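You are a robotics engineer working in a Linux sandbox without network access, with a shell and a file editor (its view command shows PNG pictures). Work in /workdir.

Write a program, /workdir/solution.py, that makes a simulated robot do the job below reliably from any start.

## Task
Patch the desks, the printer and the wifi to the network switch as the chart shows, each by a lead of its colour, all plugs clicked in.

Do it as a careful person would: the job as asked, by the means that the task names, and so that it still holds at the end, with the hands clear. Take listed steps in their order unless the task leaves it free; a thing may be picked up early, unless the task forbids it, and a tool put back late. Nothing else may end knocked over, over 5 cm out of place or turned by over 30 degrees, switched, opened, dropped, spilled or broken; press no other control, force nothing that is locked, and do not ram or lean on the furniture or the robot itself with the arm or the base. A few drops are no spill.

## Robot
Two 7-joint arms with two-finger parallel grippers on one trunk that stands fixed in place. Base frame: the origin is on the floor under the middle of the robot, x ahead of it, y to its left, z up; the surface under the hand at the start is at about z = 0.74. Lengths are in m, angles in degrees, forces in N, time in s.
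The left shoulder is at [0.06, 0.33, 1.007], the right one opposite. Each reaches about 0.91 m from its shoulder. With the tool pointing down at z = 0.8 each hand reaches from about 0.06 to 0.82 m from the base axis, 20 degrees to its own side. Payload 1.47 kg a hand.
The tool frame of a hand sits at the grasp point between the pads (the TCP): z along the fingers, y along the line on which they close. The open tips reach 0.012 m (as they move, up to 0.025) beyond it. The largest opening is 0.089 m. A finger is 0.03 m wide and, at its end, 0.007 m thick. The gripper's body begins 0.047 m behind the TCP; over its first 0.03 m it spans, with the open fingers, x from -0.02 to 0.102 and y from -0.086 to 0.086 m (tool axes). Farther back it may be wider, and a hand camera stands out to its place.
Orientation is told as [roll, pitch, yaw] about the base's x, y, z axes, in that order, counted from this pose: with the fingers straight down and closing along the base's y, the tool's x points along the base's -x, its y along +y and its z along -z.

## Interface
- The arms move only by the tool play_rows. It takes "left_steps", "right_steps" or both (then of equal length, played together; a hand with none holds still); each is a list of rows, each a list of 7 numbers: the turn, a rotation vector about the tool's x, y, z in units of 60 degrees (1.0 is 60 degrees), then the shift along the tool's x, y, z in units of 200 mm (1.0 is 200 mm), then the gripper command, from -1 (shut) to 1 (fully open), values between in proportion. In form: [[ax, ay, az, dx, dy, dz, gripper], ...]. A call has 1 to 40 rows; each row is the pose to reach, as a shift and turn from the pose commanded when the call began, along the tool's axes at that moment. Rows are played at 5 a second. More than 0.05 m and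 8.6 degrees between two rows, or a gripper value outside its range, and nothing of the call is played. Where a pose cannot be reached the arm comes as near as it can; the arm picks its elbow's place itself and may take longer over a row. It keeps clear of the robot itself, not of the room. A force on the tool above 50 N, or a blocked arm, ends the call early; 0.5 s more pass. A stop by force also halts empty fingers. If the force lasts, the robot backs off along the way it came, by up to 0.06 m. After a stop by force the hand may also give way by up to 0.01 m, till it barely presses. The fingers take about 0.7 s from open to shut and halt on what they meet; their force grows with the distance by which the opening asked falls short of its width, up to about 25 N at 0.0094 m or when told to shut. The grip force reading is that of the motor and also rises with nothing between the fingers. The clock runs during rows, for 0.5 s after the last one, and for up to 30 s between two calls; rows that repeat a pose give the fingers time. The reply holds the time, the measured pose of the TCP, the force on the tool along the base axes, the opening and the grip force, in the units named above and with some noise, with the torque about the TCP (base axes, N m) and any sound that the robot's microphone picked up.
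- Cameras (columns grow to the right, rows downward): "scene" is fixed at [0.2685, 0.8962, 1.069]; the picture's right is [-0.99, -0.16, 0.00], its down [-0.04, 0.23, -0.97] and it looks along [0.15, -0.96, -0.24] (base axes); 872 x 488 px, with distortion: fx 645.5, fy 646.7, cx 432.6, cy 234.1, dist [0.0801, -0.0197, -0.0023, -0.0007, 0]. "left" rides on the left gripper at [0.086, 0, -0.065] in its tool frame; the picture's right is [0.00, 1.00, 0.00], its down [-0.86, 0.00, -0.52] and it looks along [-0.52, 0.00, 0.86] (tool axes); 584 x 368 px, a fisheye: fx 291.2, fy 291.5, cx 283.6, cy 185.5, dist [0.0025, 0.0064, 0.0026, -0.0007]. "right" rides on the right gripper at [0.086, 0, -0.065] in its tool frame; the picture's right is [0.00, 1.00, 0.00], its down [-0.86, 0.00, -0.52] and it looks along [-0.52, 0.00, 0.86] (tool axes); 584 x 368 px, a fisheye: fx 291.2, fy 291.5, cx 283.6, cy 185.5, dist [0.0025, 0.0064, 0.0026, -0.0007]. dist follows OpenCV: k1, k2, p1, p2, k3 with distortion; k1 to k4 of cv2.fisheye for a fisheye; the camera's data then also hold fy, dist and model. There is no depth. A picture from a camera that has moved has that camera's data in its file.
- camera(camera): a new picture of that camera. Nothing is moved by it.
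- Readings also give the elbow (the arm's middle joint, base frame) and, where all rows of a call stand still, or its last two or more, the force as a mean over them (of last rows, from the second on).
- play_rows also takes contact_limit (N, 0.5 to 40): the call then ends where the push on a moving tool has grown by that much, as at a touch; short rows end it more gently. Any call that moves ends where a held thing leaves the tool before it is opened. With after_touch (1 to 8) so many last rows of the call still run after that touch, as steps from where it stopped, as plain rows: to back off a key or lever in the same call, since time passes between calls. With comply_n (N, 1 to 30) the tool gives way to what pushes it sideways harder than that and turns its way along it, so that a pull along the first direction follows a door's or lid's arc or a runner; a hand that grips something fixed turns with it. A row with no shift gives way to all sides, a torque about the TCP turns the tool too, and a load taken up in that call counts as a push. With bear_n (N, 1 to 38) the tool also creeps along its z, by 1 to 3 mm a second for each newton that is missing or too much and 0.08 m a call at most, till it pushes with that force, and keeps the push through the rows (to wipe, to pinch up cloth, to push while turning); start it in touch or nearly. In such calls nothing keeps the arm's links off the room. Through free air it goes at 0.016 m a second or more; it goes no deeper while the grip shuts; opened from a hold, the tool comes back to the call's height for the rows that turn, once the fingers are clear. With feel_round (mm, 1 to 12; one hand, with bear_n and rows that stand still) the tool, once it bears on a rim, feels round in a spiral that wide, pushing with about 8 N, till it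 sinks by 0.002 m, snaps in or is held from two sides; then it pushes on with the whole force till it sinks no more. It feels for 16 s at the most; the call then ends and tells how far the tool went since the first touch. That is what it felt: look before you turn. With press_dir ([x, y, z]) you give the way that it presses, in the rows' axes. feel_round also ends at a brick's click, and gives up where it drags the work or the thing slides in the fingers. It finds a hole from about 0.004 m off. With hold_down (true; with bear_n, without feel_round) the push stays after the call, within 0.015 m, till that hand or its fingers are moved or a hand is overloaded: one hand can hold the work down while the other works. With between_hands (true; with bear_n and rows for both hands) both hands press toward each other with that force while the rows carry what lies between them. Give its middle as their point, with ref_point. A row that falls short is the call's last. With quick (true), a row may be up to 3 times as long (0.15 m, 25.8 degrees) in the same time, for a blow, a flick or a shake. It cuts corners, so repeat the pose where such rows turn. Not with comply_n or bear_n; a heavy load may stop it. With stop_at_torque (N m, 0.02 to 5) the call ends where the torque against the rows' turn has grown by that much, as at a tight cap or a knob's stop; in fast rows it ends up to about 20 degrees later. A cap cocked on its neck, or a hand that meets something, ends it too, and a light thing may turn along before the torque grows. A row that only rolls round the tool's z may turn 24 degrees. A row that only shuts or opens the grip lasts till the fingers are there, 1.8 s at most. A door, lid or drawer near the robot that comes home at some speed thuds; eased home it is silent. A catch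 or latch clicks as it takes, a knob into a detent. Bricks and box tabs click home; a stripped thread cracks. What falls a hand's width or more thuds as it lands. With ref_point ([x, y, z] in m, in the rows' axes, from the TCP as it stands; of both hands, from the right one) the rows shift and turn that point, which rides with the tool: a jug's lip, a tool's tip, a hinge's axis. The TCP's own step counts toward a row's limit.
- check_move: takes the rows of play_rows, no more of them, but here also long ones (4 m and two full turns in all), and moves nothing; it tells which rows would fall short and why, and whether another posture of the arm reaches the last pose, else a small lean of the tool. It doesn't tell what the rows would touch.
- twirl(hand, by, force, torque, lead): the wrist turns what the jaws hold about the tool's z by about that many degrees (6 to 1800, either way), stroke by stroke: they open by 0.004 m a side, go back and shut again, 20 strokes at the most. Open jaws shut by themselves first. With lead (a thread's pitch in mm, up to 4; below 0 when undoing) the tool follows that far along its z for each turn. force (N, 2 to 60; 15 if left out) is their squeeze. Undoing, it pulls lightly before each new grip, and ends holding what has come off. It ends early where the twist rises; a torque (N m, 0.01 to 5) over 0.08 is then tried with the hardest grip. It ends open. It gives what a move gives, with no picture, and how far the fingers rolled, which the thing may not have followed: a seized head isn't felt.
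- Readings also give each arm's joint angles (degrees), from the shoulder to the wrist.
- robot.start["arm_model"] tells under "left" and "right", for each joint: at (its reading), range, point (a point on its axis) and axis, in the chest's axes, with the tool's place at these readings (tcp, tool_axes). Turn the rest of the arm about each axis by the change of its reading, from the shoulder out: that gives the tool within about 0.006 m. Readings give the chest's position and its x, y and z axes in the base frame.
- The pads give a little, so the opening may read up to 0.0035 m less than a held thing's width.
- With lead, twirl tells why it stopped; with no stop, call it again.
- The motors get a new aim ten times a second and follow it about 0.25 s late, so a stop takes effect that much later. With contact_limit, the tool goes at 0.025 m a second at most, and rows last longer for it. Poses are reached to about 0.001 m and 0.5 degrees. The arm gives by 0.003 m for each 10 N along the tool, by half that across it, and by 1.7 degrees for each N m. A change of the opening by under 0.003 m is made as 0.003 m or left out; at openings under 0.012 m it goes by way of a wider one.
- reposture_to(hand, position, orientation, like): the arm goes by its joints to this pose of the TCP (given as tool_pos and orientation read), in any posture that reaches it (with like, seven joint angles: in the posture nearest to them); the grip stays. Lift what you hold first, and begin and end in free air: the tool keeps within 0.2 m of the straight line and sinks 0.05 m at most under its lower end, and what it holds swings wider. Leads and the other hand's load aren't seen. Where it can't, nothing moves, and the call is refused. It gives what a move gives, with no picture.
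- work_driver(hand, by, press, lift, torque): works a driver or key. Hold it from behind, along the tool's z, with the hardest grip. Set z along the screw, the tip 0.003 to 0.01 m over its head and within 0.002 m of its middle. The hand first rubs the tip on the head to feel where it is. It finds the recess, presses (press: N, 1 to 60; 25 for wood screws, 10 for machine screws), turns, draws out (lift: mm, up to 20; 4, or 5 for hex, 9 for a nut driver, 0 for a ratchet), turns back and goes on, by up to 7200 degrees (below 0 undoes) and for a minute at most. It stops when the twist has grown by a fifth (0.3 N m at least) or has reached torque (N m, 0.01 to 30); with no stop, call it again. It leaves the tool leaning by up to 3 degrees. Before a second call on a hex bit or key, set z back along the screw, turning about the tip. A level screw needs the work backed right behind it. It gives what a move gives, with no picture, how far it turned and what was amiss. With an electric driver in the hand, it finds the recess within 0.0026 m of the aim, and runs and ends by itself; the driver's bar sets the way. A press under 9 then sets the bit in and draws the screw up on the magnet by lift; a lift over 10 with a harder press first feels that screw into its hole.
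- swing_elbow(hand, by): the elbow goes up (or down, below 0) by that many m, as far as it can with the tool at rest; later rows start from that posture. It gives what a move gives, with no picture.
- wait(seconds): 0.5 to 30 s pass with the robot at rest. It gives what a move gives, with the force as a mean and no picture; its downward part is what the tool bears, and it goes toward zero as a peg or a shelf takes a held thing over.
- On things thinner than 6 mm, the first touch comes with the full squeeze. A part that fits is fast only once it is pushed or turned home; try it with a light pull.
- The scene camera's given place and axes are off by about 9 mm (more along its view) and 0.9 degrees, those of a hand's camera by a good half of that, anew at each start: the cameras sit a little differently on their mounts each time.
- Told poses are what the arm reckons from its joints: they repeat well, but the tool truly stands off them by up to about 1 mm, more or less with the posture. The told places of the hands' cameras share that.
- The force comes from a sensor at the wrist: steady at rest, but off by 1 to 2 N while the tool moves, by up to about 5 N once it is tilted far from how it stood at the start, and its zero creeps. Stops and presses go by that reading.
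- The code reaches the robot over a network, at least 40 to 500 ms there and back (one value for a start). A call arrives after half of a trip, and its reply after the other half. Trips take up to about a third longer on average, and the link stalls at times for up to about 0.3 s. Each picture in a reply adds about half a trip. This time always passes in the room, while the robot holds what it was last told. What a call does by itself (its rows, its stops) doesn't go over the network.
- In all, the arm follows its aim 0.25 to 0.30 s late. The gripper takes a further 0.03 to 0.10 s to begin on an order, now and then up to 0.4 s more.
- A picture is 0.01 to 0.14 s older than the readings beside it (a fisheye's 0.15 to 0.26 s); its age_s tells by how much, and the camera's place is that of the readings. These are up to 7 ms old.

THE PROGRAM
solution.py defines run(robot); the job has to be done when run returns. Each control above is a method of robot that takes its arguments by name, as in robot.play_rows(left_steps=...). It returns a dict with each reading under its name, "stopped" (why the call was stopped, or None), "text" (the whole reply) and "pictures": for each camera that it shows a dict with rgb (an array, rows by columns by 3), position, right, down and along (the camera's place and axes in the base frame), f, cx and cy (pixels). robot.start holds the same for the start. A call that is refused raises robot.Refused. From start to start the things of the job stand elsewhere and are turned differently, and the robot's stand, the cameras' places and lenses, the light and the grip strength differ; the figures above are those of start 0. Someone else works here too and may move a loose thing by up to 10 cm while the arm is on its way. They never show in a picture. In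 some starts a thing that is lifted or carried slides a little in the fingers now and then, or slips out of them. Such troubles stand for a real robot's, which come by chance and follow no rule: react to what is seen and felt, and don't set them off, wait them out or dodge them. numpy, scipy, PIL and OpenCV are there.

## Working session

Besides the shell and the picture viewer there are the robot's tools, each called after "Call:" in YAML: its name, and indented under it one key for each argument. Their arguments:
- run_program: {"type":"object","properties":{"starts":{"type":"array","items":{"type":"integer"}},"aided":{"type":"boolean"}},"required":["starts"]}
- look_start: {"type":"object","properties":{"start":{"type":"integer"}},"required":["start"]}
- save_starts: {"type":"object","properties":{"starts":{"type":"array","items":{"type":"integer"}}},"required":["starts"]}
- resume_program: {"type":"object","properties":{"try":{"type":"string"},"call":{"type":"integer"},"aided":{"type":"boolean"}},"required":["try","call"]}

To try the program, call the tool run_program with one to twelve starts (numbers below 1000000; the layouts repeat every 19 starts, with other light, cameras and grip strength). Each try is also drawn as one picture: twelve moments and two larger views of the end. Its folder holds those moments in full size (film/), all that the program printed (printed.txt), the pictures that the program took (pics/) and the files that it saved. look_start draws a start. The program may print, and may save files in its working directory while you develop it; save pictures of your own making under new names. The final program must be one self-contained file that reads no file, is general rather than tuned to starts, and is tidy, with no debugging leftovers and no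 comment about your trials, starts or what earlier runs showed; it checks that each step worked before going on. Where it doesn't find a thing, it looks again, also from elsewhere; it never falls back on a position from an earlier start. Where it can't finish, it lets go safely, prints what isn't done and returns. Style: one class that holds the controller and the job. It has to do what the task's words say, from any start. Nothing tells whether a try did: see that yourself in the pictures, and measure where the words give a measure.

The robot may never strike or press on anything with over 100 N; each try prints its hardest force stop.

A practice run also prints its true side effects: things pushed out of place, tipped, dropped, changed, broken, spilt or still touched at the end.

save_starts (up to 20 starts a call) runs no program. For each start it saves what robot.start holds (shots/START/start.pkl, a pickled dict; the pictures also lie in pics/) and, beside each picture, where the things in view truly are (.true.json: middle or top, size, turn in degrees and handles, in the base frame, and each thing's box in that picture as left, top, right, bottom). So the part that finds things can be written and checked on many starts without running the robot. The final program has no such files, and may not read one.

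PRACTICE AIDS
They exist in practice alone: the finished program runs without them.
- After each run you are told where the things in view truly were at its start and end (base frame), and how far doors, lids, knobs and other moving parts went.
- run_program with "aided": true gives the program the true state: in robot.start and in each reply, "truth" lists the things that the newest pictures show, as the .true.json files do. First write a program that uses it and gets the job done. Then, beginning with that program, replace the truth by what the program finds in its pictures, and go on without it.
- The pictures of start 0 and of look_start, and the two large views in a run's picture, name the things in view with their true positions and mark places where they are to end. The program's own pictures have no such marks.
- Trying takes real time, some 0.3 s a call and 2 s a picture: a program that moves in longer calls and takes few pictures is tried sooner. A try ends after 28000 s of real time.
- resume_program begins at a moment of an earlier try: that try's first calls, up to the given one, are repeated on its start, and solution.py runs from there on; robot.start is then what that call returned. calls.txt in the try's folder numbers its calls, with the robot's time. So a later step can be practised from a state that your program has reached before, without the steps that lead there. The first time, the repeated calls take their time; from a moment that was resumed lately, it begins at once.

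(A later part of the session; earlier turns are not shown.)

View /workdir/tmp/a.png

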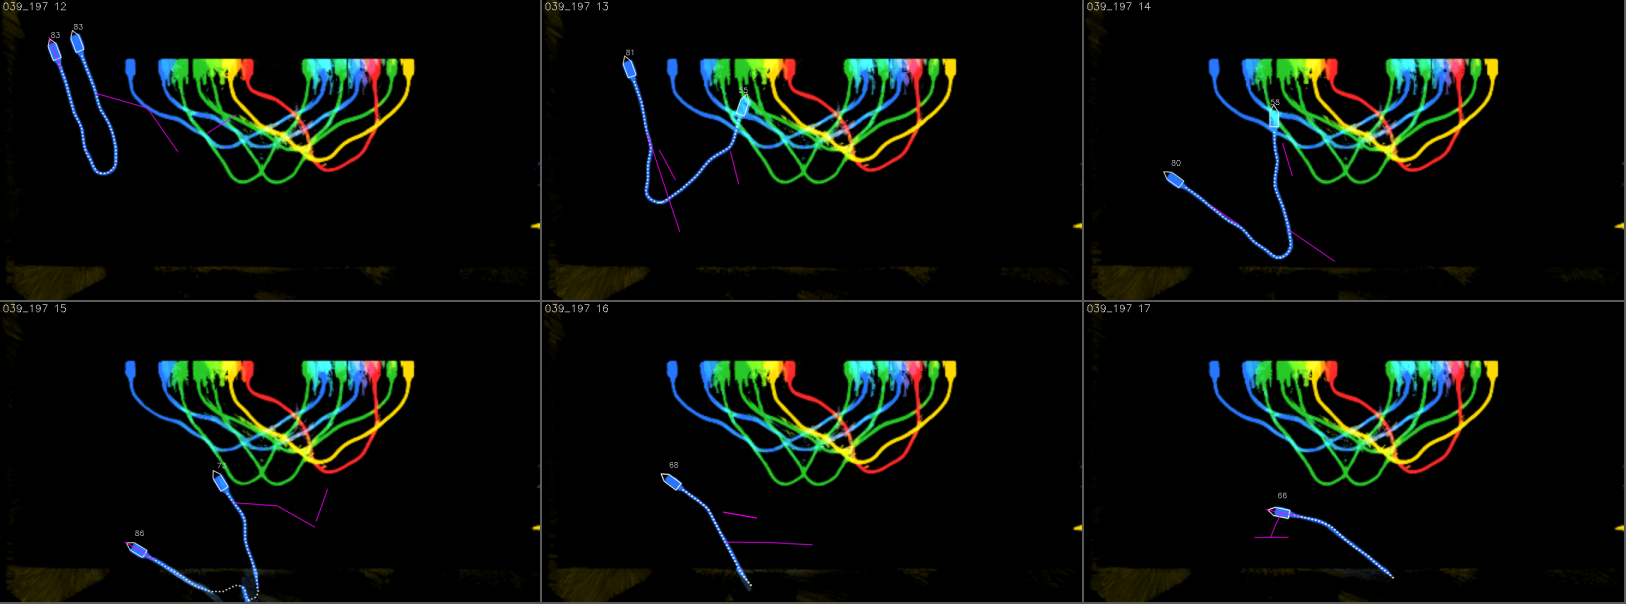

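```bash
cd /workdir && cp solution.py tmp/solution_dev.py && cp runs/039_start192/solution.py solution.py && diff -r src old/src_039 | head -250
```

```text
diff -r src/a_head.py old/src_039/a_head.py
43d42
< STEEP = -14                             # the pitch of a plug whose nose is too high for the port
diff -r src/c_leads.py old/src_039/c_leads.py
211c211
<     The camera looks along the plug from above: a nose that is lower seems shorter, a raised one longer and duller.
---
>     The camera looks along the plug from above: a nose that is lower seems shorter.
213c213
<     along = np.arange(0, 0.055, 0.0001)
---
>     along = np.arange(0, 0.035, 0.0001)
222c222
<     tip = along[np.argmax(change * np.interp(along - front, [0.0035, 0.015, 0.018, 0.029], [1, 1, 2.5, 2.5], 0, 0))]
---
>     tip = along[np.argmax(change * (np.abs(along - front - 0.0095) < 0.006))]
diff -r src/d_plan.py old/src_039/d_plan.py
70,74d69
< def sloping(pose, grasp, slope):
<     """A pose with the hand of this grasp tilted so that its plug has this pitch."""
<     return np.array([*pose[:4], (grasp.pitch - slope) * (1 if grasp.flip else -1), pose[5]])
< 
< 
133a129,133
> def roomiest_rest(bench, room, grasp):
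>     """The one of a grasp's resting poses at which its plug would lie least cramped."""
>     return grasp.rests[cramp(bench, room, np.array(grasp.rests)[:, [0, 1, 5]] - [0, 0, grasp.flip]).argmin()]
> 
> 
215,224d214
< def edge_cost(bench, lead, move):
<     """What speaks against a move at the table's front edge, where a hanging bend turns the other leg along."""
<     before = min(plug.pose[0] for plug in lead.plugs.values()) - bench.edge
<     after = min(pose[0] for pose in move.plugs.values()) - bench.edge
<     if move.part in HANDS and lead.bend[0] < bench.edge:
<         after = min(after, turned(lead.plugs[OTHER[move.part]].pose, lead.bend, move.turn / 2)[0] - bench.edge)
<     return (np.interp(bench.edge - lead.bend[0] - move.shift[0], [0, 0.05, 0.11, 0.12], [0, 0.2, 1, 100])
<             + np.interp(after, [0.04, 0.05, 0.075, 0.09], [100 if after < before else 6, 5, 1, 0]))
< 
< 
238d227
<             + 2.5 * np.any(plan_at(bench, bench.off_arcs, after) < plan_at(bench, bench.off_arcs, before).clip(0, 0.03) - 0.025)
241c230,231
<             + edge_cost(bench, lead, move)
---
>             + np.interp(bench.edge - bend[0], [0, 0.05, 0.11, 0.12], [0, 0.2, 1, 100])
>             + np.interp(after[:, 0].min() - bench.edge, [0.04, 0.05, 0.08], [100, 1, 0])
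diff -r src/e_job.py old/src_039/e_job.py
572,576c572,573
<         for slope in np.linspace(max(found[4], -25), 0, 4) if found[4] < STEEP + 3 else [0]:
<             place = found[:3] + plug_axes(np.array([0, 0, 0, 0, slope, found[5]])) @ [-grasp.back, 0, GRIP_HEIGHT]
<             pose = sloping(np.array([*place, 0, 0, grasp.pose[5] + wrap(found[5] - plug.pose[5])]), grasp, slope)
<             if self.can_stand(hand, pose):
<                 break
---
>         place = found[:3] - grasp.back * direction(found[5]) + GRIP_HEIGHT * UP
>         pose = np.array([*place, *grasp.pose[3:5], grasp.pose[5] + wrap(found[5] - plug.pose[5])])
585c582
<         offset = (found - self.measured(hand))[:3] @ plug_axes(np.array([0, 0, 0, 0, slope - grasp.pitch, found[5]]))
---
>         offset = (found[:3] - self.measured(hand)[:3]) @ plug_axes(np.array([0, 0, 0, 0, -grasp.pitch, found[5]]))
696c693
<         if not (grasp.pitch > STEEP and self.gripper_clear(ready) and self.carry({hand: [ready + 0.02 * HIGHER]})):
---
>         if not (self.gripper_clear(ready) and self.carry({hand: [at_height(ready, ready[2] + 0.02)]})):
714,719d710
<     def resting(self, bench, room, grasp):
<         """The one of a grasp's resting poses at which its plug would lie least cramped, and level if it can."""
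<         rest = grasp.rests[cramp(bench, room, np.array(grasp.rests)[:, [0, 1, 5]] - [0, 0, grasp.flip]).argmin()]
<         level = sloping(rest, grasp, 0)
<         return level if reaches(grasp.hand, level) and self.gripper_clear(level - 0.05 * HIGHER) else rest
< 
728c719
<         rests = {grasp.hand: self.resting(bench, room, grasp) for grasp in grasps if self.holding(grasp.hand)}
---
>         rests = {grasp.hand: roomiest_rest(bench, room, grasp) for grasp in grasps if self.holding(grasp.hand)}
```

```bash
cd /workdir && printf 'def run(robot):\n    print("clock check only")\n' > solution.py
```

```text
(no output)
```

Call:
resume_program:
  try: "039_start192"
  call: 1

```text
start 192: the program ran to its end; ended at 2 s after 0 calls; force stops 0; side effects: none; picture: runs/040_start192/film.png
truly, at the start (base frame, m): blue patch lead middle [0.431, 0.081, 0.743]; blue plug middle [0.553, 0.116, 0.746], turned -83.0 degrees; blue plug middle [0.558, 0.076, 0.746], turned -83.0 degrees; blue patch lead middle [0.369, -0.111, 0.747]; blue plug middle [0.495, -0.135, 0.747], turned -109.0 degrees; blue plug middle [0.473, -0.187, 0.747], turned -116.0 degrees; blue patch lead middle [0.307, 0.374, 0.743]; blue plug middle [0.434, 0.376, 0.746], turned -98.0 degrees; blue plug middle [0.428, 0.336, 0.746], turned -98.0 degrees; green patch lead middle [0.36, -0.134, 0.757]; green plug middle [0.453, -0.048, 0.748], turned -138.0 degrees; green plug middle [0.481, -0.101, 0.748], turned 17.0 degrees; green patch lead middle [0.359, 0.126, 0.743]; green plug middle [0.47, 0.188, 0.746], turned -69.0 degrees; green plug middle [0.483, 0.15, 0.746], turned -71.0 degrees; green patch lead middle [0.37, -0.237, 0.743]
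truly, at the end (base frame, m): blue patch lead middle [0.431, 0.081, 0.743]; blue plug middle [0.553, 0.116, 0.746], turned -83.0 degrees; blue plug middle [0.558, 0.076, 0.746], turned -83.0 degrees; blue patch lead middle [0.369, -0.111, 0.747]; blue plug middle [0.495, -0.135, 0.747], turned -109.0 degrees; blue plug middle [0.473, -0.187, 0.747], turned -116.0 degrees; blue patch lead middle [0.307, 0.374, 0.743]; blue plug middle [0.434, 0.376, 0.746], turned -98.0 degrees; blue plug middle [0.428, 0.336, 0.746], turned -98.0 degrees; green patch lead middle [0.36, -0.134, 0.757]; green plug middle [0.453, -0.048, 0.748], turned -138.0 degrees; green plug middle [0.481, -0.101, 0.748], turned 17.0 degrees; green patch lead middle [0.359, 0.126, 0.743]; green plug middle [0.47, 0.188, 0.746], turned -69.0 degrees; green plug middle [0.483, 0.15, 0.746], turned -71.0 degrees; green patch lead middle [0.37, -0.237, 0.743]
clock check only
```

```bash
cd /workdir && cp runs/039_start192/solution.py solution.py && wc -l solution.py
```

```text
1886 solution.py
```

```bash
cd /workdir && sed -n 1,80p src/a_head.py && sed -n 195,240p src/c_leads.py
```

```text
"""Patch the panel to the network switch as the chart shows.

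The hand cameras are calibrated on the two rows of ports, and the chart is read.
Then the bench is mapped before every step, the leads are traced, and the topmost
one is lifted by both plugs, one in each hand. Each plug is pushed into its port
until it clicks. A lead that is covered, woven with another or out of reach is
first drawn back by its bend, or has one of its plugs swung round.
"""
import contextlib
import functools
import itertools
from types import SimpleNamespace

import cv2
import numpy as np
from scipy.ndimage import gaussian_filter1d, map_coordinates
from scipy.optimize import least_squares, linear_sum_assignment
from scipy.spatial.transform import Rotation

HANDS = ("left", "right")
SIDE = {"left": 1, "right": -1}
OTHER = {"left": "right", "right": "left"}
BOX_OF = {"left": "panel", "right": "switch"}
COLOURS = ("blue", "green", "yellow", "red")
UP = np.array([0.0, 0.0, 1.0])
AHEAD, _, HIGHER = np.eye(6)[:3]        # shifts of a pose

# The equipment. Lengths are in m, angles in degrees, forces in N.
TABLE_Z = 0.74
PORTS = 8
PORT_PITCH = 0.028
PORT_HEIGHT = 0.040                     # above the table
BOX_SIZE = (0.085, 0.25, 0.075)         # depth, width, height
TABLE_DEPTH = 0.35                      # from the front edge to the boxes
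TABLE_END = 0.43                        # from the boxes' middle to the left
RACK = np.array([[-0.30, -0.70, 0.0], [-0.02, -0.45, 0.255]])   # corners, from the boxes' middle
BODY = np.array([0.025, 0.014, 0.012])  # a plug's coloured body: length, width, height
FLAT_WIDTH = 0.0134                     # the jaws read less than this on a plug that stands on edge
NOSE_TIP = 0.027                        # ahead of the body's middle
BOOT_END = 0.022                        # behind it
SEATED_DEPTH = 0.0125                   # of the nose's tip in a port
CATCH_DEPTH = 0.0075                    # where the catch begins to resist
STEEP = -14                             # the pitch of a plug whose nose is too high for the port
CORD_LENGTH = 0.42
CORD_STEP = 0.006                       # between the points of a traced cord

# The robot.
SHOULDERS = {hand: np.array([0.06, SIDE[hand] * 0.33, 1.007]) for hand in HANDS}
REACH = 0.625                           # of the wrist from the shoulder, the elbow still well bent
FOLDED = 0.17                           # the same with the elbow near its stop
FAR_TILT = 8                            # of a hand, back toward the robot, for a port beyond that
FULL_OPENING = 0.089
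LOOK_OPENING = 0.014                    # the fingers hide least when nearly shut
TIP_LENGTH = 0.0245                     # from the TCP to the nearly shut finger tips
CAMERA_IN_TOOL = np.array([0.086, 0.0, -0.065])
ELBOW_UP = [0.0, 0.0, 0.0, 110.0, 0.0, 90.0, -130.0]     # joint angles
WRIST = 0.247                           # behind the TCP
WRIST_CRANK = 0.076                     # from the tool's axis toward the shoulder
SPREAD = 0.155                          # between the two plugs as the second is taken
LEAN = 20                               # of the first hand, away from the second
SWING_Z = 0.82
CARRY_Z = 0.855
TRAVEL_Z = 0.90
HANGING_Z = 0.97                        # a lead held by both plugs is off the table
PARKING_Z = 1.06                        # over the file rack
GRIP_HEIGHT = TIP_LENGTH - 0.001        # over a plug's middle: the fingers pass over cords and seated plugs

# The left camera's places, from the boxes' middle, and its hand's pitches for mapping the bench.
SURVEY = ((-0.07, 0.35, 13), (-0.20, 0.25, -6), (-0.13, 0.13, 20), (-0.34, 0.13, 6), (-0.29, 0.31, 10))

# A plug's aim at a port: its nose's depth, left and up, and its roll and pitch.
INWARD = np.array([1.0, 0, 0, 0, 0])
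SAG = np.array([0, 0, -0.43, 0, 170])   # of the arm under a push, for each m that it lags
SEARCH = np.array([(0, left * 0.002, up * 0.0025, roll * 5, pitch * 6) for left, up, roll, pitch in (
    (0, 0, 0, 0), (0, 1, 0, 0), (0, 0, 0, 1), (0, 0, 0, -1), (0, -1, 0, 0), (0, 2, 0, 0), (1, 0, 0, 0), (-1, 0, 0, 0),
    (0, -2, 0, 0), (0, 0, 1, 0), (0, 0, -1, 0), (0, 0, 0, 2), (0, 0, 0, -2), (0, 3, 0, 0),
    (1, 1, 0, 0), (-1, 1, 0, 0), (1, -1, 0, 0), (-1, -1, 0, 0))])


# ---------------------------------------------------------------- geometry
    costs = [np.linalg.norm(view.centre - pose[:3]) - 0.2 * colours_at(view, around)[1].mean() for view in views]
    views = [views[k] for k in np.argsort(costs)[:4]]
    draw = np.random.default_rng(0)
    spread = spread * np.array([0.002, 0.002, 0.002, 0, 5, 7])
    for _ in range(rounds):
        poses = pose + spread * draw.standard_normal((72, 6))
        poses[0] = pose
        poses[:, 2] = np.maximum(poses[:, 2], TABLE_Z - 0.0005 + np.abs(plug_axes(poses)[:, 2]) @ BODY / 2)
        best = poses[np.argsort(-plug_scores(views, colour, poses))[:9]]
        pose, spread = best.mean(0), 0.35 * spread + 0.75 * best.std(0)
    return SimpleNamespace(colour=colour, pose=pose, score=plug_scores(views, colour, pose[None])[0])


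def plug_in_hand(view, tool, grasp):
    """Correct a grasp's record of its plug by where the body and the nose are seen to end.

    The camera looks along the plug from above: a nose that is lower seems shorter, a raised one longer and duller.
    """
    along = np.arange(0, 0.055, 0.0001)
    strip = lattice(-grasp.ahead - along, np.linspace(-0.004, 0.004, 9), [grasp.below - BODY[2] / 2])
    pixels = project(view, tool[:3] + strip @ tool_axes(*tool[3:]).T)
    colours = lookup(view.rgb, pixels).reshape(len(along), -1, 3).mean(1)
    tint = colours / (colours.sum(1, keepdims=True) + 1) - 1 / 3
    body = tint[:40].mean(0)
    change = np.linalg.norm(gaussian_filter1d(colours, 5, axis=0, order=1), axis=1)
    front = along[np.argmax(tint @ body < 0.5 * body @ body)]
    front = along[np.argmax(change * (np.abs(along - front) < 0.0025))]
    tip = along[np.argmax(change * np.interp(along - front, [0.0035, 0.015, 0.018, 0.029], [1, 1, 2.5, 2.5], 0, 0))]
    grasp.pitch = (0.0093 - tip + front) / 0.00042
    miss = front - BODY[0] / 2 + 0.00026 * grasp.pitch
    grasp.ahead, grasp.below = grasp.ahead + 0.45 * miss, grasp.below - 0.4 * miss


def overlap(plug, other):
    """Whether two poses are too close for two plugs."""
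    return np.all(np.abs((other[:3] - plug[:3]) @ plug_axes(plug * [1, 1, 1, 0, 1, 1])) < [0.028, 0.0085, 0.012])


def solid_plug(bench, colour, pose, spread, rounds):
    """A fitted plug whose score is lessened by the share of its body that is seen to be empty."""
    plug = fit_plug(bench.views, colour, pose, spread, rounds)
    body = lattice([-0.008, 0, 0.008], [-0.004, 0, 0.004], [-0.003, 0.003])
    plug.score *= min(filled_at(bench, plug.pose[:3] + body @ plug_axes(plug.pose).T).mean() / 0.85, 1) ** 2
    return plug
```

```bash
cd /workdir && sed -n 520,900p src/e_job.py
```

```text
        return self.width(hand)

    def let_go(self, hand, opening):
        self.grip(hand, opening)
        self.rise(hand)

    def put_down(self, hand):
        """Lower what a hand holds where it is, and let go."""
        if self.holding(hand):
            self.lower(hand, at_height(self.pose[hand], TABLE_Z + TIP_LENGTH + 0.002))
        self.in_hand = self.pose[hand][:2]
        self.grip(hand, self.width(hand) + 0.01)
        self.carry({hand: [self.pose[hand] + 0.018 * HIGHER]})
        self.let_go(hand, 0.055)

    def tip_over(self, hand):
        """Roll a held plug that lies on its side, now one way and now the other, and let it drop onto its face."""
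        start = self.pose[hand]
        for roll in np.array([1, -1, 0.8, -0.8]) * (65 if len(self.tried) % 2 else -65):
            route = [rolled(at_height(start, TABLE_Z + 0.03 + GRIP_HEIGHT), part * roll) for part in (0, 0.5, 1)]
            if all(self.can_stand(hand, pose) for pose in route):
                self.carry({hand: route})
                self.grip(hand, 0.03)
                self.carry({hand: [self.pose[hand] + 0.05 * HIGHER, at_height(start, CARRY_Z)]})
                break

    def take_plug(self, hand, pose):
        """Grip a plug, deeper if it is aslant and from either side if it is on edge; give the width held."""
        width = self.take(hand, pose)
        if 0.0151 < width < 0.019:
            self.grip(hand, width + 0.005)
            width = self.take(hand, at_height(pose, max(pose[2] - 0.003, TABLE_Z + TIP_LENGTH + 0.002)))
        upright = pose + 0.0015 * HIGHER
        for slanted in (rolled(upright, 22), rolled(upright, -22)):
            if 0.011 < width < FLAT_WIDTH and self.can_stand(hand, slanted):
                for opening, stop in ((0.021, slanted), (0.0, upright)):
                    self.grip(hand, opening)
                    self.go(hand, stop, step=0.008, hold=0, contact_limit=10)
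                width = self.width(hand)
        return width

    def pick(self, bench, grasp):
        """Check from above that a plug is still there, and grip it; note its place in the hand."""
        hand, plug = grasp.hand, grasp.plug
        if not self.approach(hand, grasp.pose, grasp.opening):
            return False
        view = self.look_at_leads(hand)
        found = fit_plug([view, *bench.views], plug.colour, plug.pose, 0.6, 5).pose
        if plug_scores([view], plug.colour, found[None])[0] < 0.3:
            return False
        if found[2] < TABLE_Z + 0.0075:
            found[2], found[4] = TABLE_Z + BODY[2] / 2, 0.0
        for slope in np.linspace(max(found[4], -25), 0, 4) if found[4] < STEEP + 3 else [0]:
            place = found[:3] + plug_axes(np.array([0, 0, 0, 0, slope, found[5]])) @ [-grasp.back, 0, GRIP_HEIGHT]
            pose = sloping(np.array([*place, 0, 0, grasp.pose[5] + wrap(found[5] - plug.pose[5])]), grasp, slope)
            if self.can_stand(hand, pose):
                break
        self.go(hand, at_height(pose, self.pose[hand][2] - 0.015), hold=0)
        width = self.take_plug(hand, pose)
        if not FLAT_WIDTH < width < 0.0165:
            if 0.011 < width <= FLAT_WIDTH:
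                self.tip_over(hand)
            self.tried.append(pose[:2])
            self.let_go(hand, grasp.opening)
            return False
        offset = (found - self.measured(hand))[:3] @ plug_axes(np.array([0, 0, 0, 0, slope - grasp.pitch, found[5]]))
        grasp.ahead, grasp.below, grasp.rests = offset[0], -offset[2], [at_height(pose, SWING_Z)]
        return True

    def find_partner(self, grasp, others):
        """Map the second plug of a lead anew: the first may have dragged it along, but not up to another lead's."""
        colour, place = grasp.plug.colour, grasp.plug.pose[:2]
        bench = self.look_round(grasp.hand, grasp.pose)
        gaps = [np.linalg.norm(other.pose[:2] - place) for other in others if other.colour == colour]
        radius = min(0.11, 0.6 * min(gaps, default=np.inf))
        plugs = [plug for plug in find_plugs(bench, colour, 3, self.seated_poses(colour))
                 if np.linalg.norm(plug.pose[:2] - place) < radius]
        add_plugs(bench, others)
        return bench, min(plugs, key=lambda plug: np.linalg.norm(plug.pose[:2] - place), default=None)

    def pick_up(self, bench, plan, job, others):
        """Take each loose plug of a lead in its hand; give the grasps that were made."""
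        first, second = plan.grasps[0], plan.grasps[-1]
        if not self.pick(bench, first):
            return []
        if first is second:
            return [first]
        first.rests = np.linspace(leaning(plan.swing[2], first, 0), plan.swing[1], 5)
        route = plan.swing
        for _ in range(2):
            swung = self.can_stand(first.hand, route[0]) and self.carry({first.hand: route})
            if not (swung and self.holding(first.hand)):
                break
            near, plug = self.find_partner(second, others)
            grasp = plug and self.plan_grasp(near, second.hand, plug, job, daring=3)
            if grasp and self.pick(near, grasp):
                first.rests = [self.pose[first.hand]]
                return [first, grasp]
            self.go(second.hand, at_height(self.pose[second.hand], TRAVEL_Z))
            if plug:
                route = [leaning(plan.swing[2] + 0.4 * (plan.swing[2] - plan.swing[1]), first, 2 * LEAN)]
            else:       # it has come along; legs that are twisted together unwind as they hang
                self.travel({second.hand: parking(second.hand)})
                inward = max(bench.edge + 0.1 - plan.swing[0][0], 0) * AHEAD
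                route = [at_height(plan.swing[0], PARKING_Z) + inward, plan.swing[2] + inward]
                first.rests += inward
        return [first]

    def aiming(self, grasp, job, aim):
        """The tool pose that gives the held plug an aim at its port."""
        kind = BOX_OF[grasp.hand]
        heading = self.boxes[kind][3]
        nose = self.port(job, kind) + plug_axes(np.array([0, 0, 0, 0, 0, heading])) @ aim[:3]
        axes = plug_axes(np.array([0, 0, 0, aim[3], aim[4] - grasp.pitch, heading]))
        pitch = np.radians(grasp.pitch)
        place = nose - axes @ [grasp.ahead + NOSE_TIP * np.cos(pitch), 0, -grasp.below - NOSE_TIP * np.sin(pitch)]
        sign = -1 if grasp.flip else 1
        return np.array([*place, sign * aim[3], sign * (aim[4] - grasp.pitch), heading + grasp.flip])

    def push(self, grasp, job, aim):
        """Push the held plug into its port, rocking it if it binds; give its depth, infinite at the click."""
        hand = grasp.hand
        start = self.aiming(grasp, job, aim - 0.004 * INWARD)
        self.go(hand, start, step=0.005)
        rest, give = self.force(hand), np.zeros(5)
        depth, reached, rock, rocks = 0.008, 0.006, 0, [2.5, -2.5, 5, -5, 0, 0, 0]
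        while rocks:
            pose = self.aiming(grasp, job, aim + give + [depth, 0, 0, 0, rock] - (depth - reached) * SAG)
            moved = self.go(hand, pose, step=0.004, hold=0, pressing=True)
            if "snap" in self.sounds:
                return np.inf
            load, reached = self.force(hand) - rest, self.measured(hand)[0] - start[0] - 0.004
            if not moved or reached > SEATED_DEPTH + 0.005 or (-load[0] > 10 and reached < 0.0055):
                break
            if -load[0] > 14:
                rock = rocks.pop(0)
            limit = 18 if reached < CATCH_DEPTH else 24 if len(rocks) > 3 else 34
            depth += min(0.003, (limit + load[0]) / 2000)
            give[1:3] += load[1:] * 0.0002
        self.go(hand, self.measured(hand), start, step=0.004, hold=0)
        return reached

    def push_home(self, grasp, job):
        """Try aims around the one that took the held plug deepest, until it clicks."""
        best, deepest, tried = np.array([0, 0, 0.0005, 0, 0]), -np.inf, []
        for _ in SEARCH:
            aim = next(aim for aim in best + SEARCH if not any(np.allclose(aim, other) for other in tried))
            if not self.gripper_clear(self.aiming(grasp, job, aim + (SEATED_DEPTH - 0.002) * INWARD), 0.0):
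                depth = 0.0
            elif (depth := self.push(grasp, job, aim)) > SEATED_DEPTH + 0.005 or self.width(grasp.hand) < 0.011:
                return depth == np.inf
            if depth > deepest + 0.0007:
                best, deepest = aim, depth
            tried.append(aim)
        return False

    def present(self, grasps, job):
        """Lift the held lead, away from the table's edge and over the others, and bring its plugs to their ports."""
        poses = {grasp.hand: self.aiming(grasp, job, np.zeros(5)) for grasp in grasps}
        for height in (SWING_Z + 0.015, TRAVEL_Z, HANGING_Z)[:len(grasps) + 1]:
            lack = self.middle[0] - TABLE_DEPTH + 0.13 - min(self.pose[hand][0] for hand in poses)
            inward = {hand: self.pose[hand] + (height == TRAVEL_Z) * max(lack, 0) * AHEAD for hand in poses}
            if not (all(map(self.holding, poses)) and self.hoist(inward, height)):
                return False
        hanging = {hand: at_height(pose - 0.16 * AHEAD, HANGING_Z) for hand, pose in poses.items()}
        if len(grasps) == 2 and not self.travel(hanging, step=0.025):
            return False
        return self.carry({hand: [at_height(pose - 0.024 * AHEAD, CARRY_Z)] for hand, pose in poses.items()})

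    def insert(self, grasp, job):
        """Look how a plug lies in the hand, seat it, and let go of it."""
        hand = grasp.hand
        if not grasp.flip:
            self.go(hand, self.pose[hand], hold=0)
            plug_in_hand(self.look(hand), self.measured(hand), grasp)
        ready = self.aiming(grasp, job, -0.009 * INWARD)
        if not (grasp.pitch > STEEP and self.gripper_clear(ready) and self.carry({hand: [ready + 0.02 * HIGHER]})):
            return False
        self.lower(hand, ready)
        if self.pose[hand][2] > ready[2] + 0.004 or not self.push_home(grasp, job):
            self.carry({hand: [at_height(ready - 0.005 * AHEAD, CARRY_Z)]})
            return False
        job.seated.add(BOX_OF[hand])
        self.go(hand, self.measured(hand), hold=0, pressing=True)
        self.let_go(hand, 0.021)
        return True

    def front_rests(self, grasp, job):
        """Poses over the front of the table to which a held plug can go with its lead's other end seated."""
        hand, side = grasp.hand, SIDE[grasp.hand]
        poses = [np.array([self.middle[0] - 0.255, self.port(job, BOX_OF[OTHER[hand]])[1] + side * aside, SWING_Z,
                           0, 0, side * 60 + grasp.flip]) for aside in np.linspace(0.12, 0.26, 8)]
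        return [pose for pose in poses if reaches(hand, pose)] or poses[-1:]

    def resting(self, bench, room, grasp):
        """The one of a grasp's resting poses at which its plug would lie least cramped, and level if it can."""
        rest = grasp.rests[cramp(bench, room, np.array(grasp.rests)[:, [0, 1, 5]] - [0, 0, grasp.flip]).argmin()]
        level = sloping(rest, grasp, 0)
        return level if reaches(grasp.hand, level) and self.gripper_clear(level - 0.05 * HIGHER) else rest

    def lay_aside(self, bench, grasps):
        """Take the empty hands away and lay each plug that is still held on the roomiest of its resting places."""
        for hand in HANDS:
            if not self.holding(hand):
                self.let_go(hand, 0.021)
                self.go(hand, at_height(self.pose[hand], max(self.pose[hand][2], TRAVEL_Z)), hold=0)
                self.travel({hand: parking(hand)})
        room = room_plan(bench)
        rests = {grasp.hand: self.resting(bench, room, grasp) for grasp in grasps if self.holding(grasp.hand)}
        if rests:
            height = HANGING_Z if len(rests) == 2 else max(self.pose[hand][2] for hand in rests)
            if self.hoist({hand: self.pose[hand] for hand in rests}, height):
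                self.hoist(rests, height)
            self.carry({hand: [rest] for hand, rest in rests.items()})
        for hand in rests:
            self.put_down(hand)

    def patch_lead(self, bench, lead, others):
        """Take a lead up by its plugs and seat them; if that fails, lay it down and give false."""
        job = self.job_for(lead)
        grasps = self.pick_up(bench, lead.pickup, job, seen_plugs(others))
        if len(grasps) == len(lead.plugs) and self.present(grasps, job):
            for grasp in grasps:
                kept = all(self.holding(hand) or BOX_OF[hand] in job.seated for hand in lead.plugs)
                if not (kept and self.insert(grasp, job)):
                    break
        if len(job.seated) == 2:
            self.in_hand = None
            self.moves.clear()
            return True
        self.tried += [grasp.pose[:2] for grasp in lead.pickup.grasps]
        for grasp in grasps if job.seated else ():
            grasp.rests = self.front_rests(grasp, job)
        self.lay_aside(without(bench, lead.plugs.values()), grasps)
        return False

    def slide(self, hand, pose, route):
        """Bear lightly on a plug with the shut finger tips, and slide it along the table under a route."""
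        self.lower(hand, pose)
        if self.pose[hand][2] < pose[2] + 0.004:
            self.go(hand, self.pose[hand], hold=6, bear_n=6)
        height = self.pose[hand][2]
        on_plug = abs(height - pose[2]) < 0.004
        arrived = on_plug and self.go(hand, *(at_height(stop, height) for stop in route), step=0.003, bear_n=6)
        self.go(hand, at_height(self.pose[hand], max(height, pose[2]) + 0.006), hold=0)
        self.let_go(hand, LOOK_OPENING)
        return arrived

    def drag(self, plan):
        """Take a lead along a route and lay it down; false if it was missed or is caught."""
        hand, pose = plan.hold.hand, plan.hold.pose
        self.tried.append(pose[:2])
        self.moves.append((plan.colour, plan.move.part))
        self.patience -= plan.move.undone > 0
        if not self.approach(hand, pose, plan.hold.opening):
            return False
        if not plan.hold.core:
            return self.slide(hand, pose, plan.route)
        if not 0.001 < plan.hold.core - self.take(hand, pose) < 0.006:
            self.tried += [pose[:2]] * 3
            self.let_go(hand, plan.hold.opening)
            return False
        arrived = self.carry({hand: plan.route})
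        if not arrived and self.holding(hand):
            self.tried += [pose[:2] + along * direction(pose[5])[:2] for along in np.linspace(-0.025, 0.025, 6)]
        self.put_down(hand)
        return arrived

    def unplug(self, bench, job):
        """Take out the one seated plug of a lead whose other plug cannot be got at."""
        hand = next(hand for hand in HANDS if BOX_OF[hand] in job.seated)
        pose = self.seated_pose(job, BOX_OF[hand]) + [-0.0085, 0, GRIP_HEIGHT, 0, 0, 0]
        if self.approach(hand, pose, 0.021) and self.take(hand, pose) > 0.011:
            self.go(hand, pose - 0.035 * AHEAD, step=0.004)
            if self.holding(hand):
                job.seated.clear()
        grasp = SimpleNamespace(hand=hand, flip=0)
        grasp.rests = self.front_rests(grasp, job)
        if job.seated:
            self.grip(hand, 0.021)
        self.lay_aside(bench, [grasp])
        return not job.seated

    # ------------------------------------------------------------ the job

    def next_action(self, bench):
        """The action that patches a lead or makes one ready for that; none if there is no need or no way."""
        self.check_seated(bench)
        leads = [lead for lead in self.find_leads(bench) if self.job_for(lead)]
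        add_plugs(bench, seen_plugs(leads))
        options = []
        for lead in self.rank(bench, leads):
            if options and lead.cost > min(options)[0] and not lead.woven:
                continue
            others = [other for other in leads if other is not lead]
            if lead.pickup:
                options.append((lead.cost, len(options), functools.partial(self.patch_lead, bench, lead, others)))
            elif lead.job:
                options.append((lead.cost, len(options), functools.partial(self.unplug, bench, lead.job)))
            if (lead.woven or not lead.pickup) and not lead.job and (plan := self.plan_move(bench, lead, others)):
                options.append((lead.cost + plan.cost, len(options), functools.partial(self.drag, plan)))
        return min(options)[2] if options else None

    def attempt(self, action):
        """Carry out an action and tell whether it worked; if the robot refuses a move, lay down what is held."""
        try:
            return action()
        except self.robot.Refused:
            for hand in filter(self.holding, HANDS):
                self.put_down(hand)
            return False

    def patch(self):
        """Work through the chart, surveying the bench before each move and after the last."""
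        failures = idle = 0
        for _ in range(8 * len(self.jobs)):
            action = self.next_action(self.survey(failures))
            failures = 0 if action and self.attempt(action) else failures + 1
            idle = 0 if action else idle + 1
            if idle > 5 or (idle and all(len(job.seated) == 2 for job in self.jobs)):
                break

    def run(self):
        if not self.find_boxes():
            print("Not done: the panel and the switch were not found.")
        elif not self.find_jobs():
            print("Not done: the chart could not be read.")
        else:
            self.patch()
        self.park()
        for job in self.jobs:
            if len(job.seated) < 2:
                print(f"Not done: the {COLOURS[job.colour]} lead from panel port {job.ports['panel'] + 1} "
                      f"to switch port {job.ports['switch'] + 1}.")


def run(robot):
    Patcher(robot).run()
```

```bash
cd /workdir && sed -n 40,330p src/d_plan.py
```

```text
    return pose[:3] + gripper_points() @ tool_axes(*pose[3:]).T


def hand_balls(hand, pose):
    """The middles and radii of balls that cover the fingers, the camera, the gripper and the forearm."""
    local = np.array([[0, 0, 0], [0.09, 0, -0.08], *[[0, 0, -back] for back in np.linspace(0.06, WRIST + 0.02, 6)]])
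    middles = pose[:3] + local @ tool_axes(*pose[3:]).T
    forearm = np.outer([0.05, 0.1, 0.15, 0.2], direction(heading_of(SHOULDERS[hand] - middles[-1])))
    return np.vstack([middles, middles[-1] + forearm]), np.repeat([0.03, 0.035, 0.058], [1, 1, 10])


def hands_apart(hand, pose, other_pose, margin=0.01):
    """Whether a hand can come down to a pose beside the other one, each on its own side."""
    others, other_radii = hand_balls(OTHER[hand], other_pose)
    middles, radii = hand_balls(hand, pose)
    lifts = np.linspace(0, max(TRAVEL_Z - pose[2], 0), 4)[:, None, None, None] * UP
    gaps = np.linalg.norm(middles[:, None] + lifts - others, axis=-1) - radii[:, None] - other_radii
    return gaps.min() > margin and SIDE[hand] * (pose[1] - other_pose[1]) > 0.02


def parking(hand):
    """The pose in which a hand is out of the other one's way."""
    return np.array([0.36, SIDE[hand] * 0.42, PARKING_Z, 0, 0, SIDE[hand] * 60])


def leaning(pose, grasp, angle):
    """A pose with the hand of this grasp leaning toward its own side."""
    return np.array([*pose[:3], SIDE[grasp.hand] * (angle if grasp.flip else -angle), *pose[4:]])


def sloping(pose, grasp, slope):
    """A pose with the hand of this grasp tilted so that its plug has this pitch."""
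    return np.array([*pose[:4], (grasp.pitch - slope) * (1 if grasp.flip else -1), pose[5]])


def rolled(pose, roll):
    """A pose with the hand rolled about the plug between its finger tips."""
    plug = pose[:3] + GRIP_HEIGHT * tool_axes(*pose[3:])[:, 2]
    return np.array([*(plug - GRIP_HEIGHT * tool_axes(roll, *pose[4:])[:, 2]), roll, *pose[4:]])


def seen_plugs(leads):
    """The leads' loose plugs, but for those that are only guessed."""
    return [plug for lead in leads for plug in lead.plugs.values() if plug.score > 0]


def add_plugs(bench, plugs):
    """Mark plugs on the bench, with their noses, which have no colour, as things that no finger may come down on."""
    along = np.arange(-BODY[0] / 2, NOSE_TIP - 0.001, 0.001)
    spots = lattice(along, np.linspace(-0.005, 0.005, 11), [-0.004, 0, 0.004])
    for plug in plugs:
        cells = np.int32(np.round((plug.pose[:3] + spots @ plug_axes(plug.pose).T - bench.low) / bench.cell))
        bench.filled[tuple(cells.clip(0, np.array(bench.filled.shape) - 1).T)] = 3


def without(bench, plugs):
    """The bench with these plugs and their halves of the cord taken off it."""
    kept = np.ones(bench.filled.shape[:2], np.uint8)
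    for plug in plugs:
        cells = plan_cells(bench, np.vstack([plug.pose[:2] + 0.022 * direction(plug.pose[5])[:2], plug.cord]))
        cv2.polylines(kept, [cells], False, 0, 6)
        cv2.polylines(kept, [cells[:2]], False, 0, 10)
    return SimpleNamespace(**{**vars(bench), "filled": bench.filled * kept[..., None]})


def clutter(bench, pose, opening, core):
    """The volume of leads, in cubic mm, in the way of fingers that come down round a core this wide."""
    spots = lattice(np.linspace(-0.016, 0.016, 17), np.arange(core / 2 + 0.003, opening / 2 + 0.013, 0.002),
                    np.arange(0.004, 0.05, 0.004))
    spots = spots[(spots[:, 1] < opening / 2 + 0.0075) | (spots[:, 2] > 0.014)]
    axes = np.array([direction(pose[5]), direction(pose[5] + 90), UP])
    return 16 * filled_at(bench, pose[:3] - TIP_LENGTH * UP + np.vstack([spots, spots * [1, -1, 1]]) @ axes).sum()


def room_plan(bench, leads=()):
    """For each place, the distances to the nearest lead and to the nearest plug, with these leads drawn in."""
    taken = np.uint8(cv2.blur(bench.filled.max(2), (2, 2)) > 0.4)
    plugs = np.zeros_like(taken)
    cv2.polylines(taken, [plan_cells(bench, lead.cord) for lead in leads], False, 1, 2)
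    for plug in seen_plugs(leads):
        ends = plug.pose[:3] + np.outer([-0.008, 0.021], direction(plug.pose[5]))
        cv2.polylines(plugs, [plan_cells(bench, ends)], False, 1, 5)
    return SimpleNamespace(leads=distances(bench, taken | plugs), plugs=distances(bench, plugs))


def cramp(bench, room, poses):
    """How cramped plugs would lie at these x, y and headings; over 1 if other plugs would bar the fingers."""
    forward = np.stack([np.cos(np.radians(poses[..., 2])), np.sin(np.radians(poses[..., 2]))], -1)
    along = poses[..., None, :2] + np.array([-0.025, -0.01, 0.005, 0.02])[:, None] * forward[..., None, :]
    off_leads = np.minimum(plan_at(bench, room.leads, along), plan_at(bench, bench.off_arcs, along))
    off_plugs = plan_at(bench, room.plugs, along[..., :3, :]).min(-1)
    return np.clip(1 - off_leads / 0.035, 0, 1).mean(-1) + np.interp(off_plugs, [0.014, 0.027], [1, 0])


def arc_outline(ports):
    """The corners of the blunt V in which a patched lead hangs between two ports, the left one first."""
    left, right = (port[:2] for port in ports)
    sag = np.sqrt(max((CORD_LENGTH / 2 - 0.015) ** 2 - np.sum((left - right) ** 2) / 4, 0))
    apex = (left + right) / 2 - [0.042 + sag, 0]
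    return np.array([left, left - [0.064, 0], apex + [0, 0.016], apex - [0, 0.016], right - [0.064, 0], right])


# ---------------------------------------------------------------- moving a loose lead

def trailed(pose, bend, shift):
    """Where a plug trails to as its lead's bend is shifted."""
    leg = pose[:2] - bend
    return turned(pose, bend, wrap(heading_of(leg - shift) - heading_of(leg))) + [*shift, 0, 0, 0, 0]


def draws(lead):
    """The ways to draw a lead back by its bend, each a turn about the bend and a shift, with the plugs' new poses."""
    middle = np.mean([plug.pose for plug in lead.plugs.values()], axis=0)
    for slant, length in itertools.product(range(-60, 61, 15), np.arange(0.04, 0.26, 0.015)):
        shift = length * direction(heading_of(lead.bend - middle[:2]) + slant)[:2]
        turn = trailed(middle, lead.bend, shift)[5] - middle[5]
        plugs = {hand: trailed(plug.pose, lead.bend, shift) for hand, plug in lead.plugs.items()}
        yield SimpleNamespace(part="bend", turn=turn, shift=shift, lift=0.02, plugs=plugs, cost=0)


def swings(lead, part):
    """The same for swinging one plug round the bend and pulling it on; the legs may cross only to undo a weave."""
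    plug, other, side = lead.plugs[part], lead.plugs[OTHER[part]], SIDE[part]
    for turn, length in np.vstack([lattice(np.arange(-90, 121, 3), [0]),
                                   lattice(np.arange(-90, 121, 10), np.arange(0.04, 0.21, 0.04))]):
        turn *= side
        heading = heading_of(plug.pose[:2] - lead.bend) + turn
        shift = length * direction(heading)[:2]
        plugs = {part: turned(plug.pose, lead.bend, turn) + [*shift, 0, 0, 0, 0],
                 OTHER[part]: trailed(other.pose, lead.bend, shift)}
        spread = spread_of([plugs[hand] for hand in HANDS], lead.bend + shift)
        if (-45 if lead.woven else 12) < spread < 105 and abs(turn) + 100 * length > 7:
            yield SimpleNamespace(part=part, turn=turn, shift=shift, lift=0.05, plugs=plugs,
                                  cost=2 * (spread < 12) + 3 * (plug is other))


def can_slide(bench, room, lead, move):
    """Whether a swing takes a plug a short way from the other one, over bare table."""
    if move.shift.any() or not 0 < SIDE[move.part] * move.turn < 13:
        return False
    way = np.linspace(lead.plugs[move.part].pose, move.plugs[move.part], 8)
    return plan_at(bench, room.leads, way[3:]).min() > 0.012


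def weave_after(lead, move):
    """By how many crossings a lead stays woven with others, if a swung leg comes to lie on top of all."""
    if move.part == "bend" or move.shift.any():
        return lead.woven
    way = SIDE[move.part]
    cord, pose = lead.cord[::way], move.plugs[move.part]
    met = [(other, [(i if way > 0 else len(cord) - 2 - i, j, lower) for i, j, lower in crossed[::way]])
           for other, crossed in lead.crossed]
    free = min([len(cord) // 2, *(i for _, crossed in met for i, _, lower in crossed if lower)])
    if free < 24:
        return lead.woven
    leg = np.linspace(pose[:2] + 0.014 * direction(pose[5])[:2], cord[free], free + 1)
    woven = 0
    for other, crossed in met:
        after = [(i, j, False) for i, j in crossing_places(leg, other.cord)]
        after += [place for place in crossed if place[0] >= free]
        woven += max(weave(after), weave(crossed) * (len(after) >= len(crossed)))
    return woven


def hooking_cost(bench, room, lead, move):
    """What speaks against dragging a lead's trailing plugs over other leads: the sooner they meet one, the more."""
    legs = np.array([plug.pose[:2] for plug in lead.plugs.values()]) - lead.bend
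    pulls = np.linspace(0, 1, 12)[1:, None, None] * move.shift
    shrinking = np.linalg.norm(legs, axis=-1, keepdims=True) / np.linalg.norm(legs - pulls, axis=-1, keepdims=True)
    trails = lead.bend + pulls + (legs - pulls) * shrinking
    hooking = (plan_at(bench, room.leads, trails) < 0.012) & (plan_at(bench, bench.off_arcs, trails) > 0.015)
    dragged = hooking.any(0) & [move.shift.any() and hand != move.part for hand in lead.plugs]
    return np.sum(dragged * (3 - hooking.argmax(0) / 5))


def edge_cost(bench, lead, move):
    """What speaks against a move at the table's front edge, where a hanging bend turns the other leg along."""
    before = min(plug.pose[0] for plug in lead.plugs.values()) - bench.edge
    after = min(pose[0] for pose in move.plugs.values()) - bench.edge
    if move.part in HANDS and lead.bend[0] < bench.edge:
        after = min(after, turned(lead.plugs[OTHER[move.part]].pose, lead.bend, move.turn / 2)[0] - bench.edge)
    return (np.interp(bench.edge - lead.bend[0] - move.shift[0], [0, 0.05, 0.11, 0.12], [0, 0.2, 1, 100])
            + np.interp(after, [0.04, 0.05, 0.075, 0.09], [100 if after < before else 6, 5, 1, 0]))


def move_cost(bench, room, lead, move):
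    """What speaks against a move: its length, the leads in its way, and how it leaves the plugs and the bend."""
    before = np.array([plug.pose for plug in lead.plugs.values()])
    after = np.array([move.plugs[hand] for hand in lead.plugs])
    bend = lead.bend + move.shift
    legs = np.linspace(np.linspace(before[:, :2], lead.bend, 7), np.linspace(after[:, :2], bend, 7), 6)
    swept = plan_at(bench, room.leads, legs) < 0.012
    toward_boxes = legs[-1, ::6, :, 0] - np.maximum(legs[0, ::6, :, 0], bench.edge + TABLE_DEPTH - 0.04)
    return (3 * np.linalg.norm((after - before)[:, :2], axis=1).max() + abs(move.turn) / 150
            + 2 * swept.mean() + 5 * swept[-1].mean() * (not lead.sure)
            + hooking_cost(bench, room, lead, move)
            + 2 * cramp(bench, room, after[:, [0, 1, 5]]).sum()
            + 120 * np.maximum(0.03 - plan_at(bench, bench.off_arcs, after), 0).sum()
            + 2.5 * np.any(plan_at(bench, bench.off_arcs, after) < plan_at(bench, bench.off_arcs, before).clip(0, 0.03) - 0.025)
            + 8 * (plan_at(bench, bench.off_arcs, bend) == 0)
            + np.interp(abs(spread_of(after, bend)), [4, 8.5, 18], [3, 0.5, 0])
            + edge_cost(bench, lead, move)
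            + np.interp(bench.end - legs[-1, ..., 1].max(), [0, 0.04], [4, 0])
            + 100 * toward_boxes.clip(0, 0.1).max())
```

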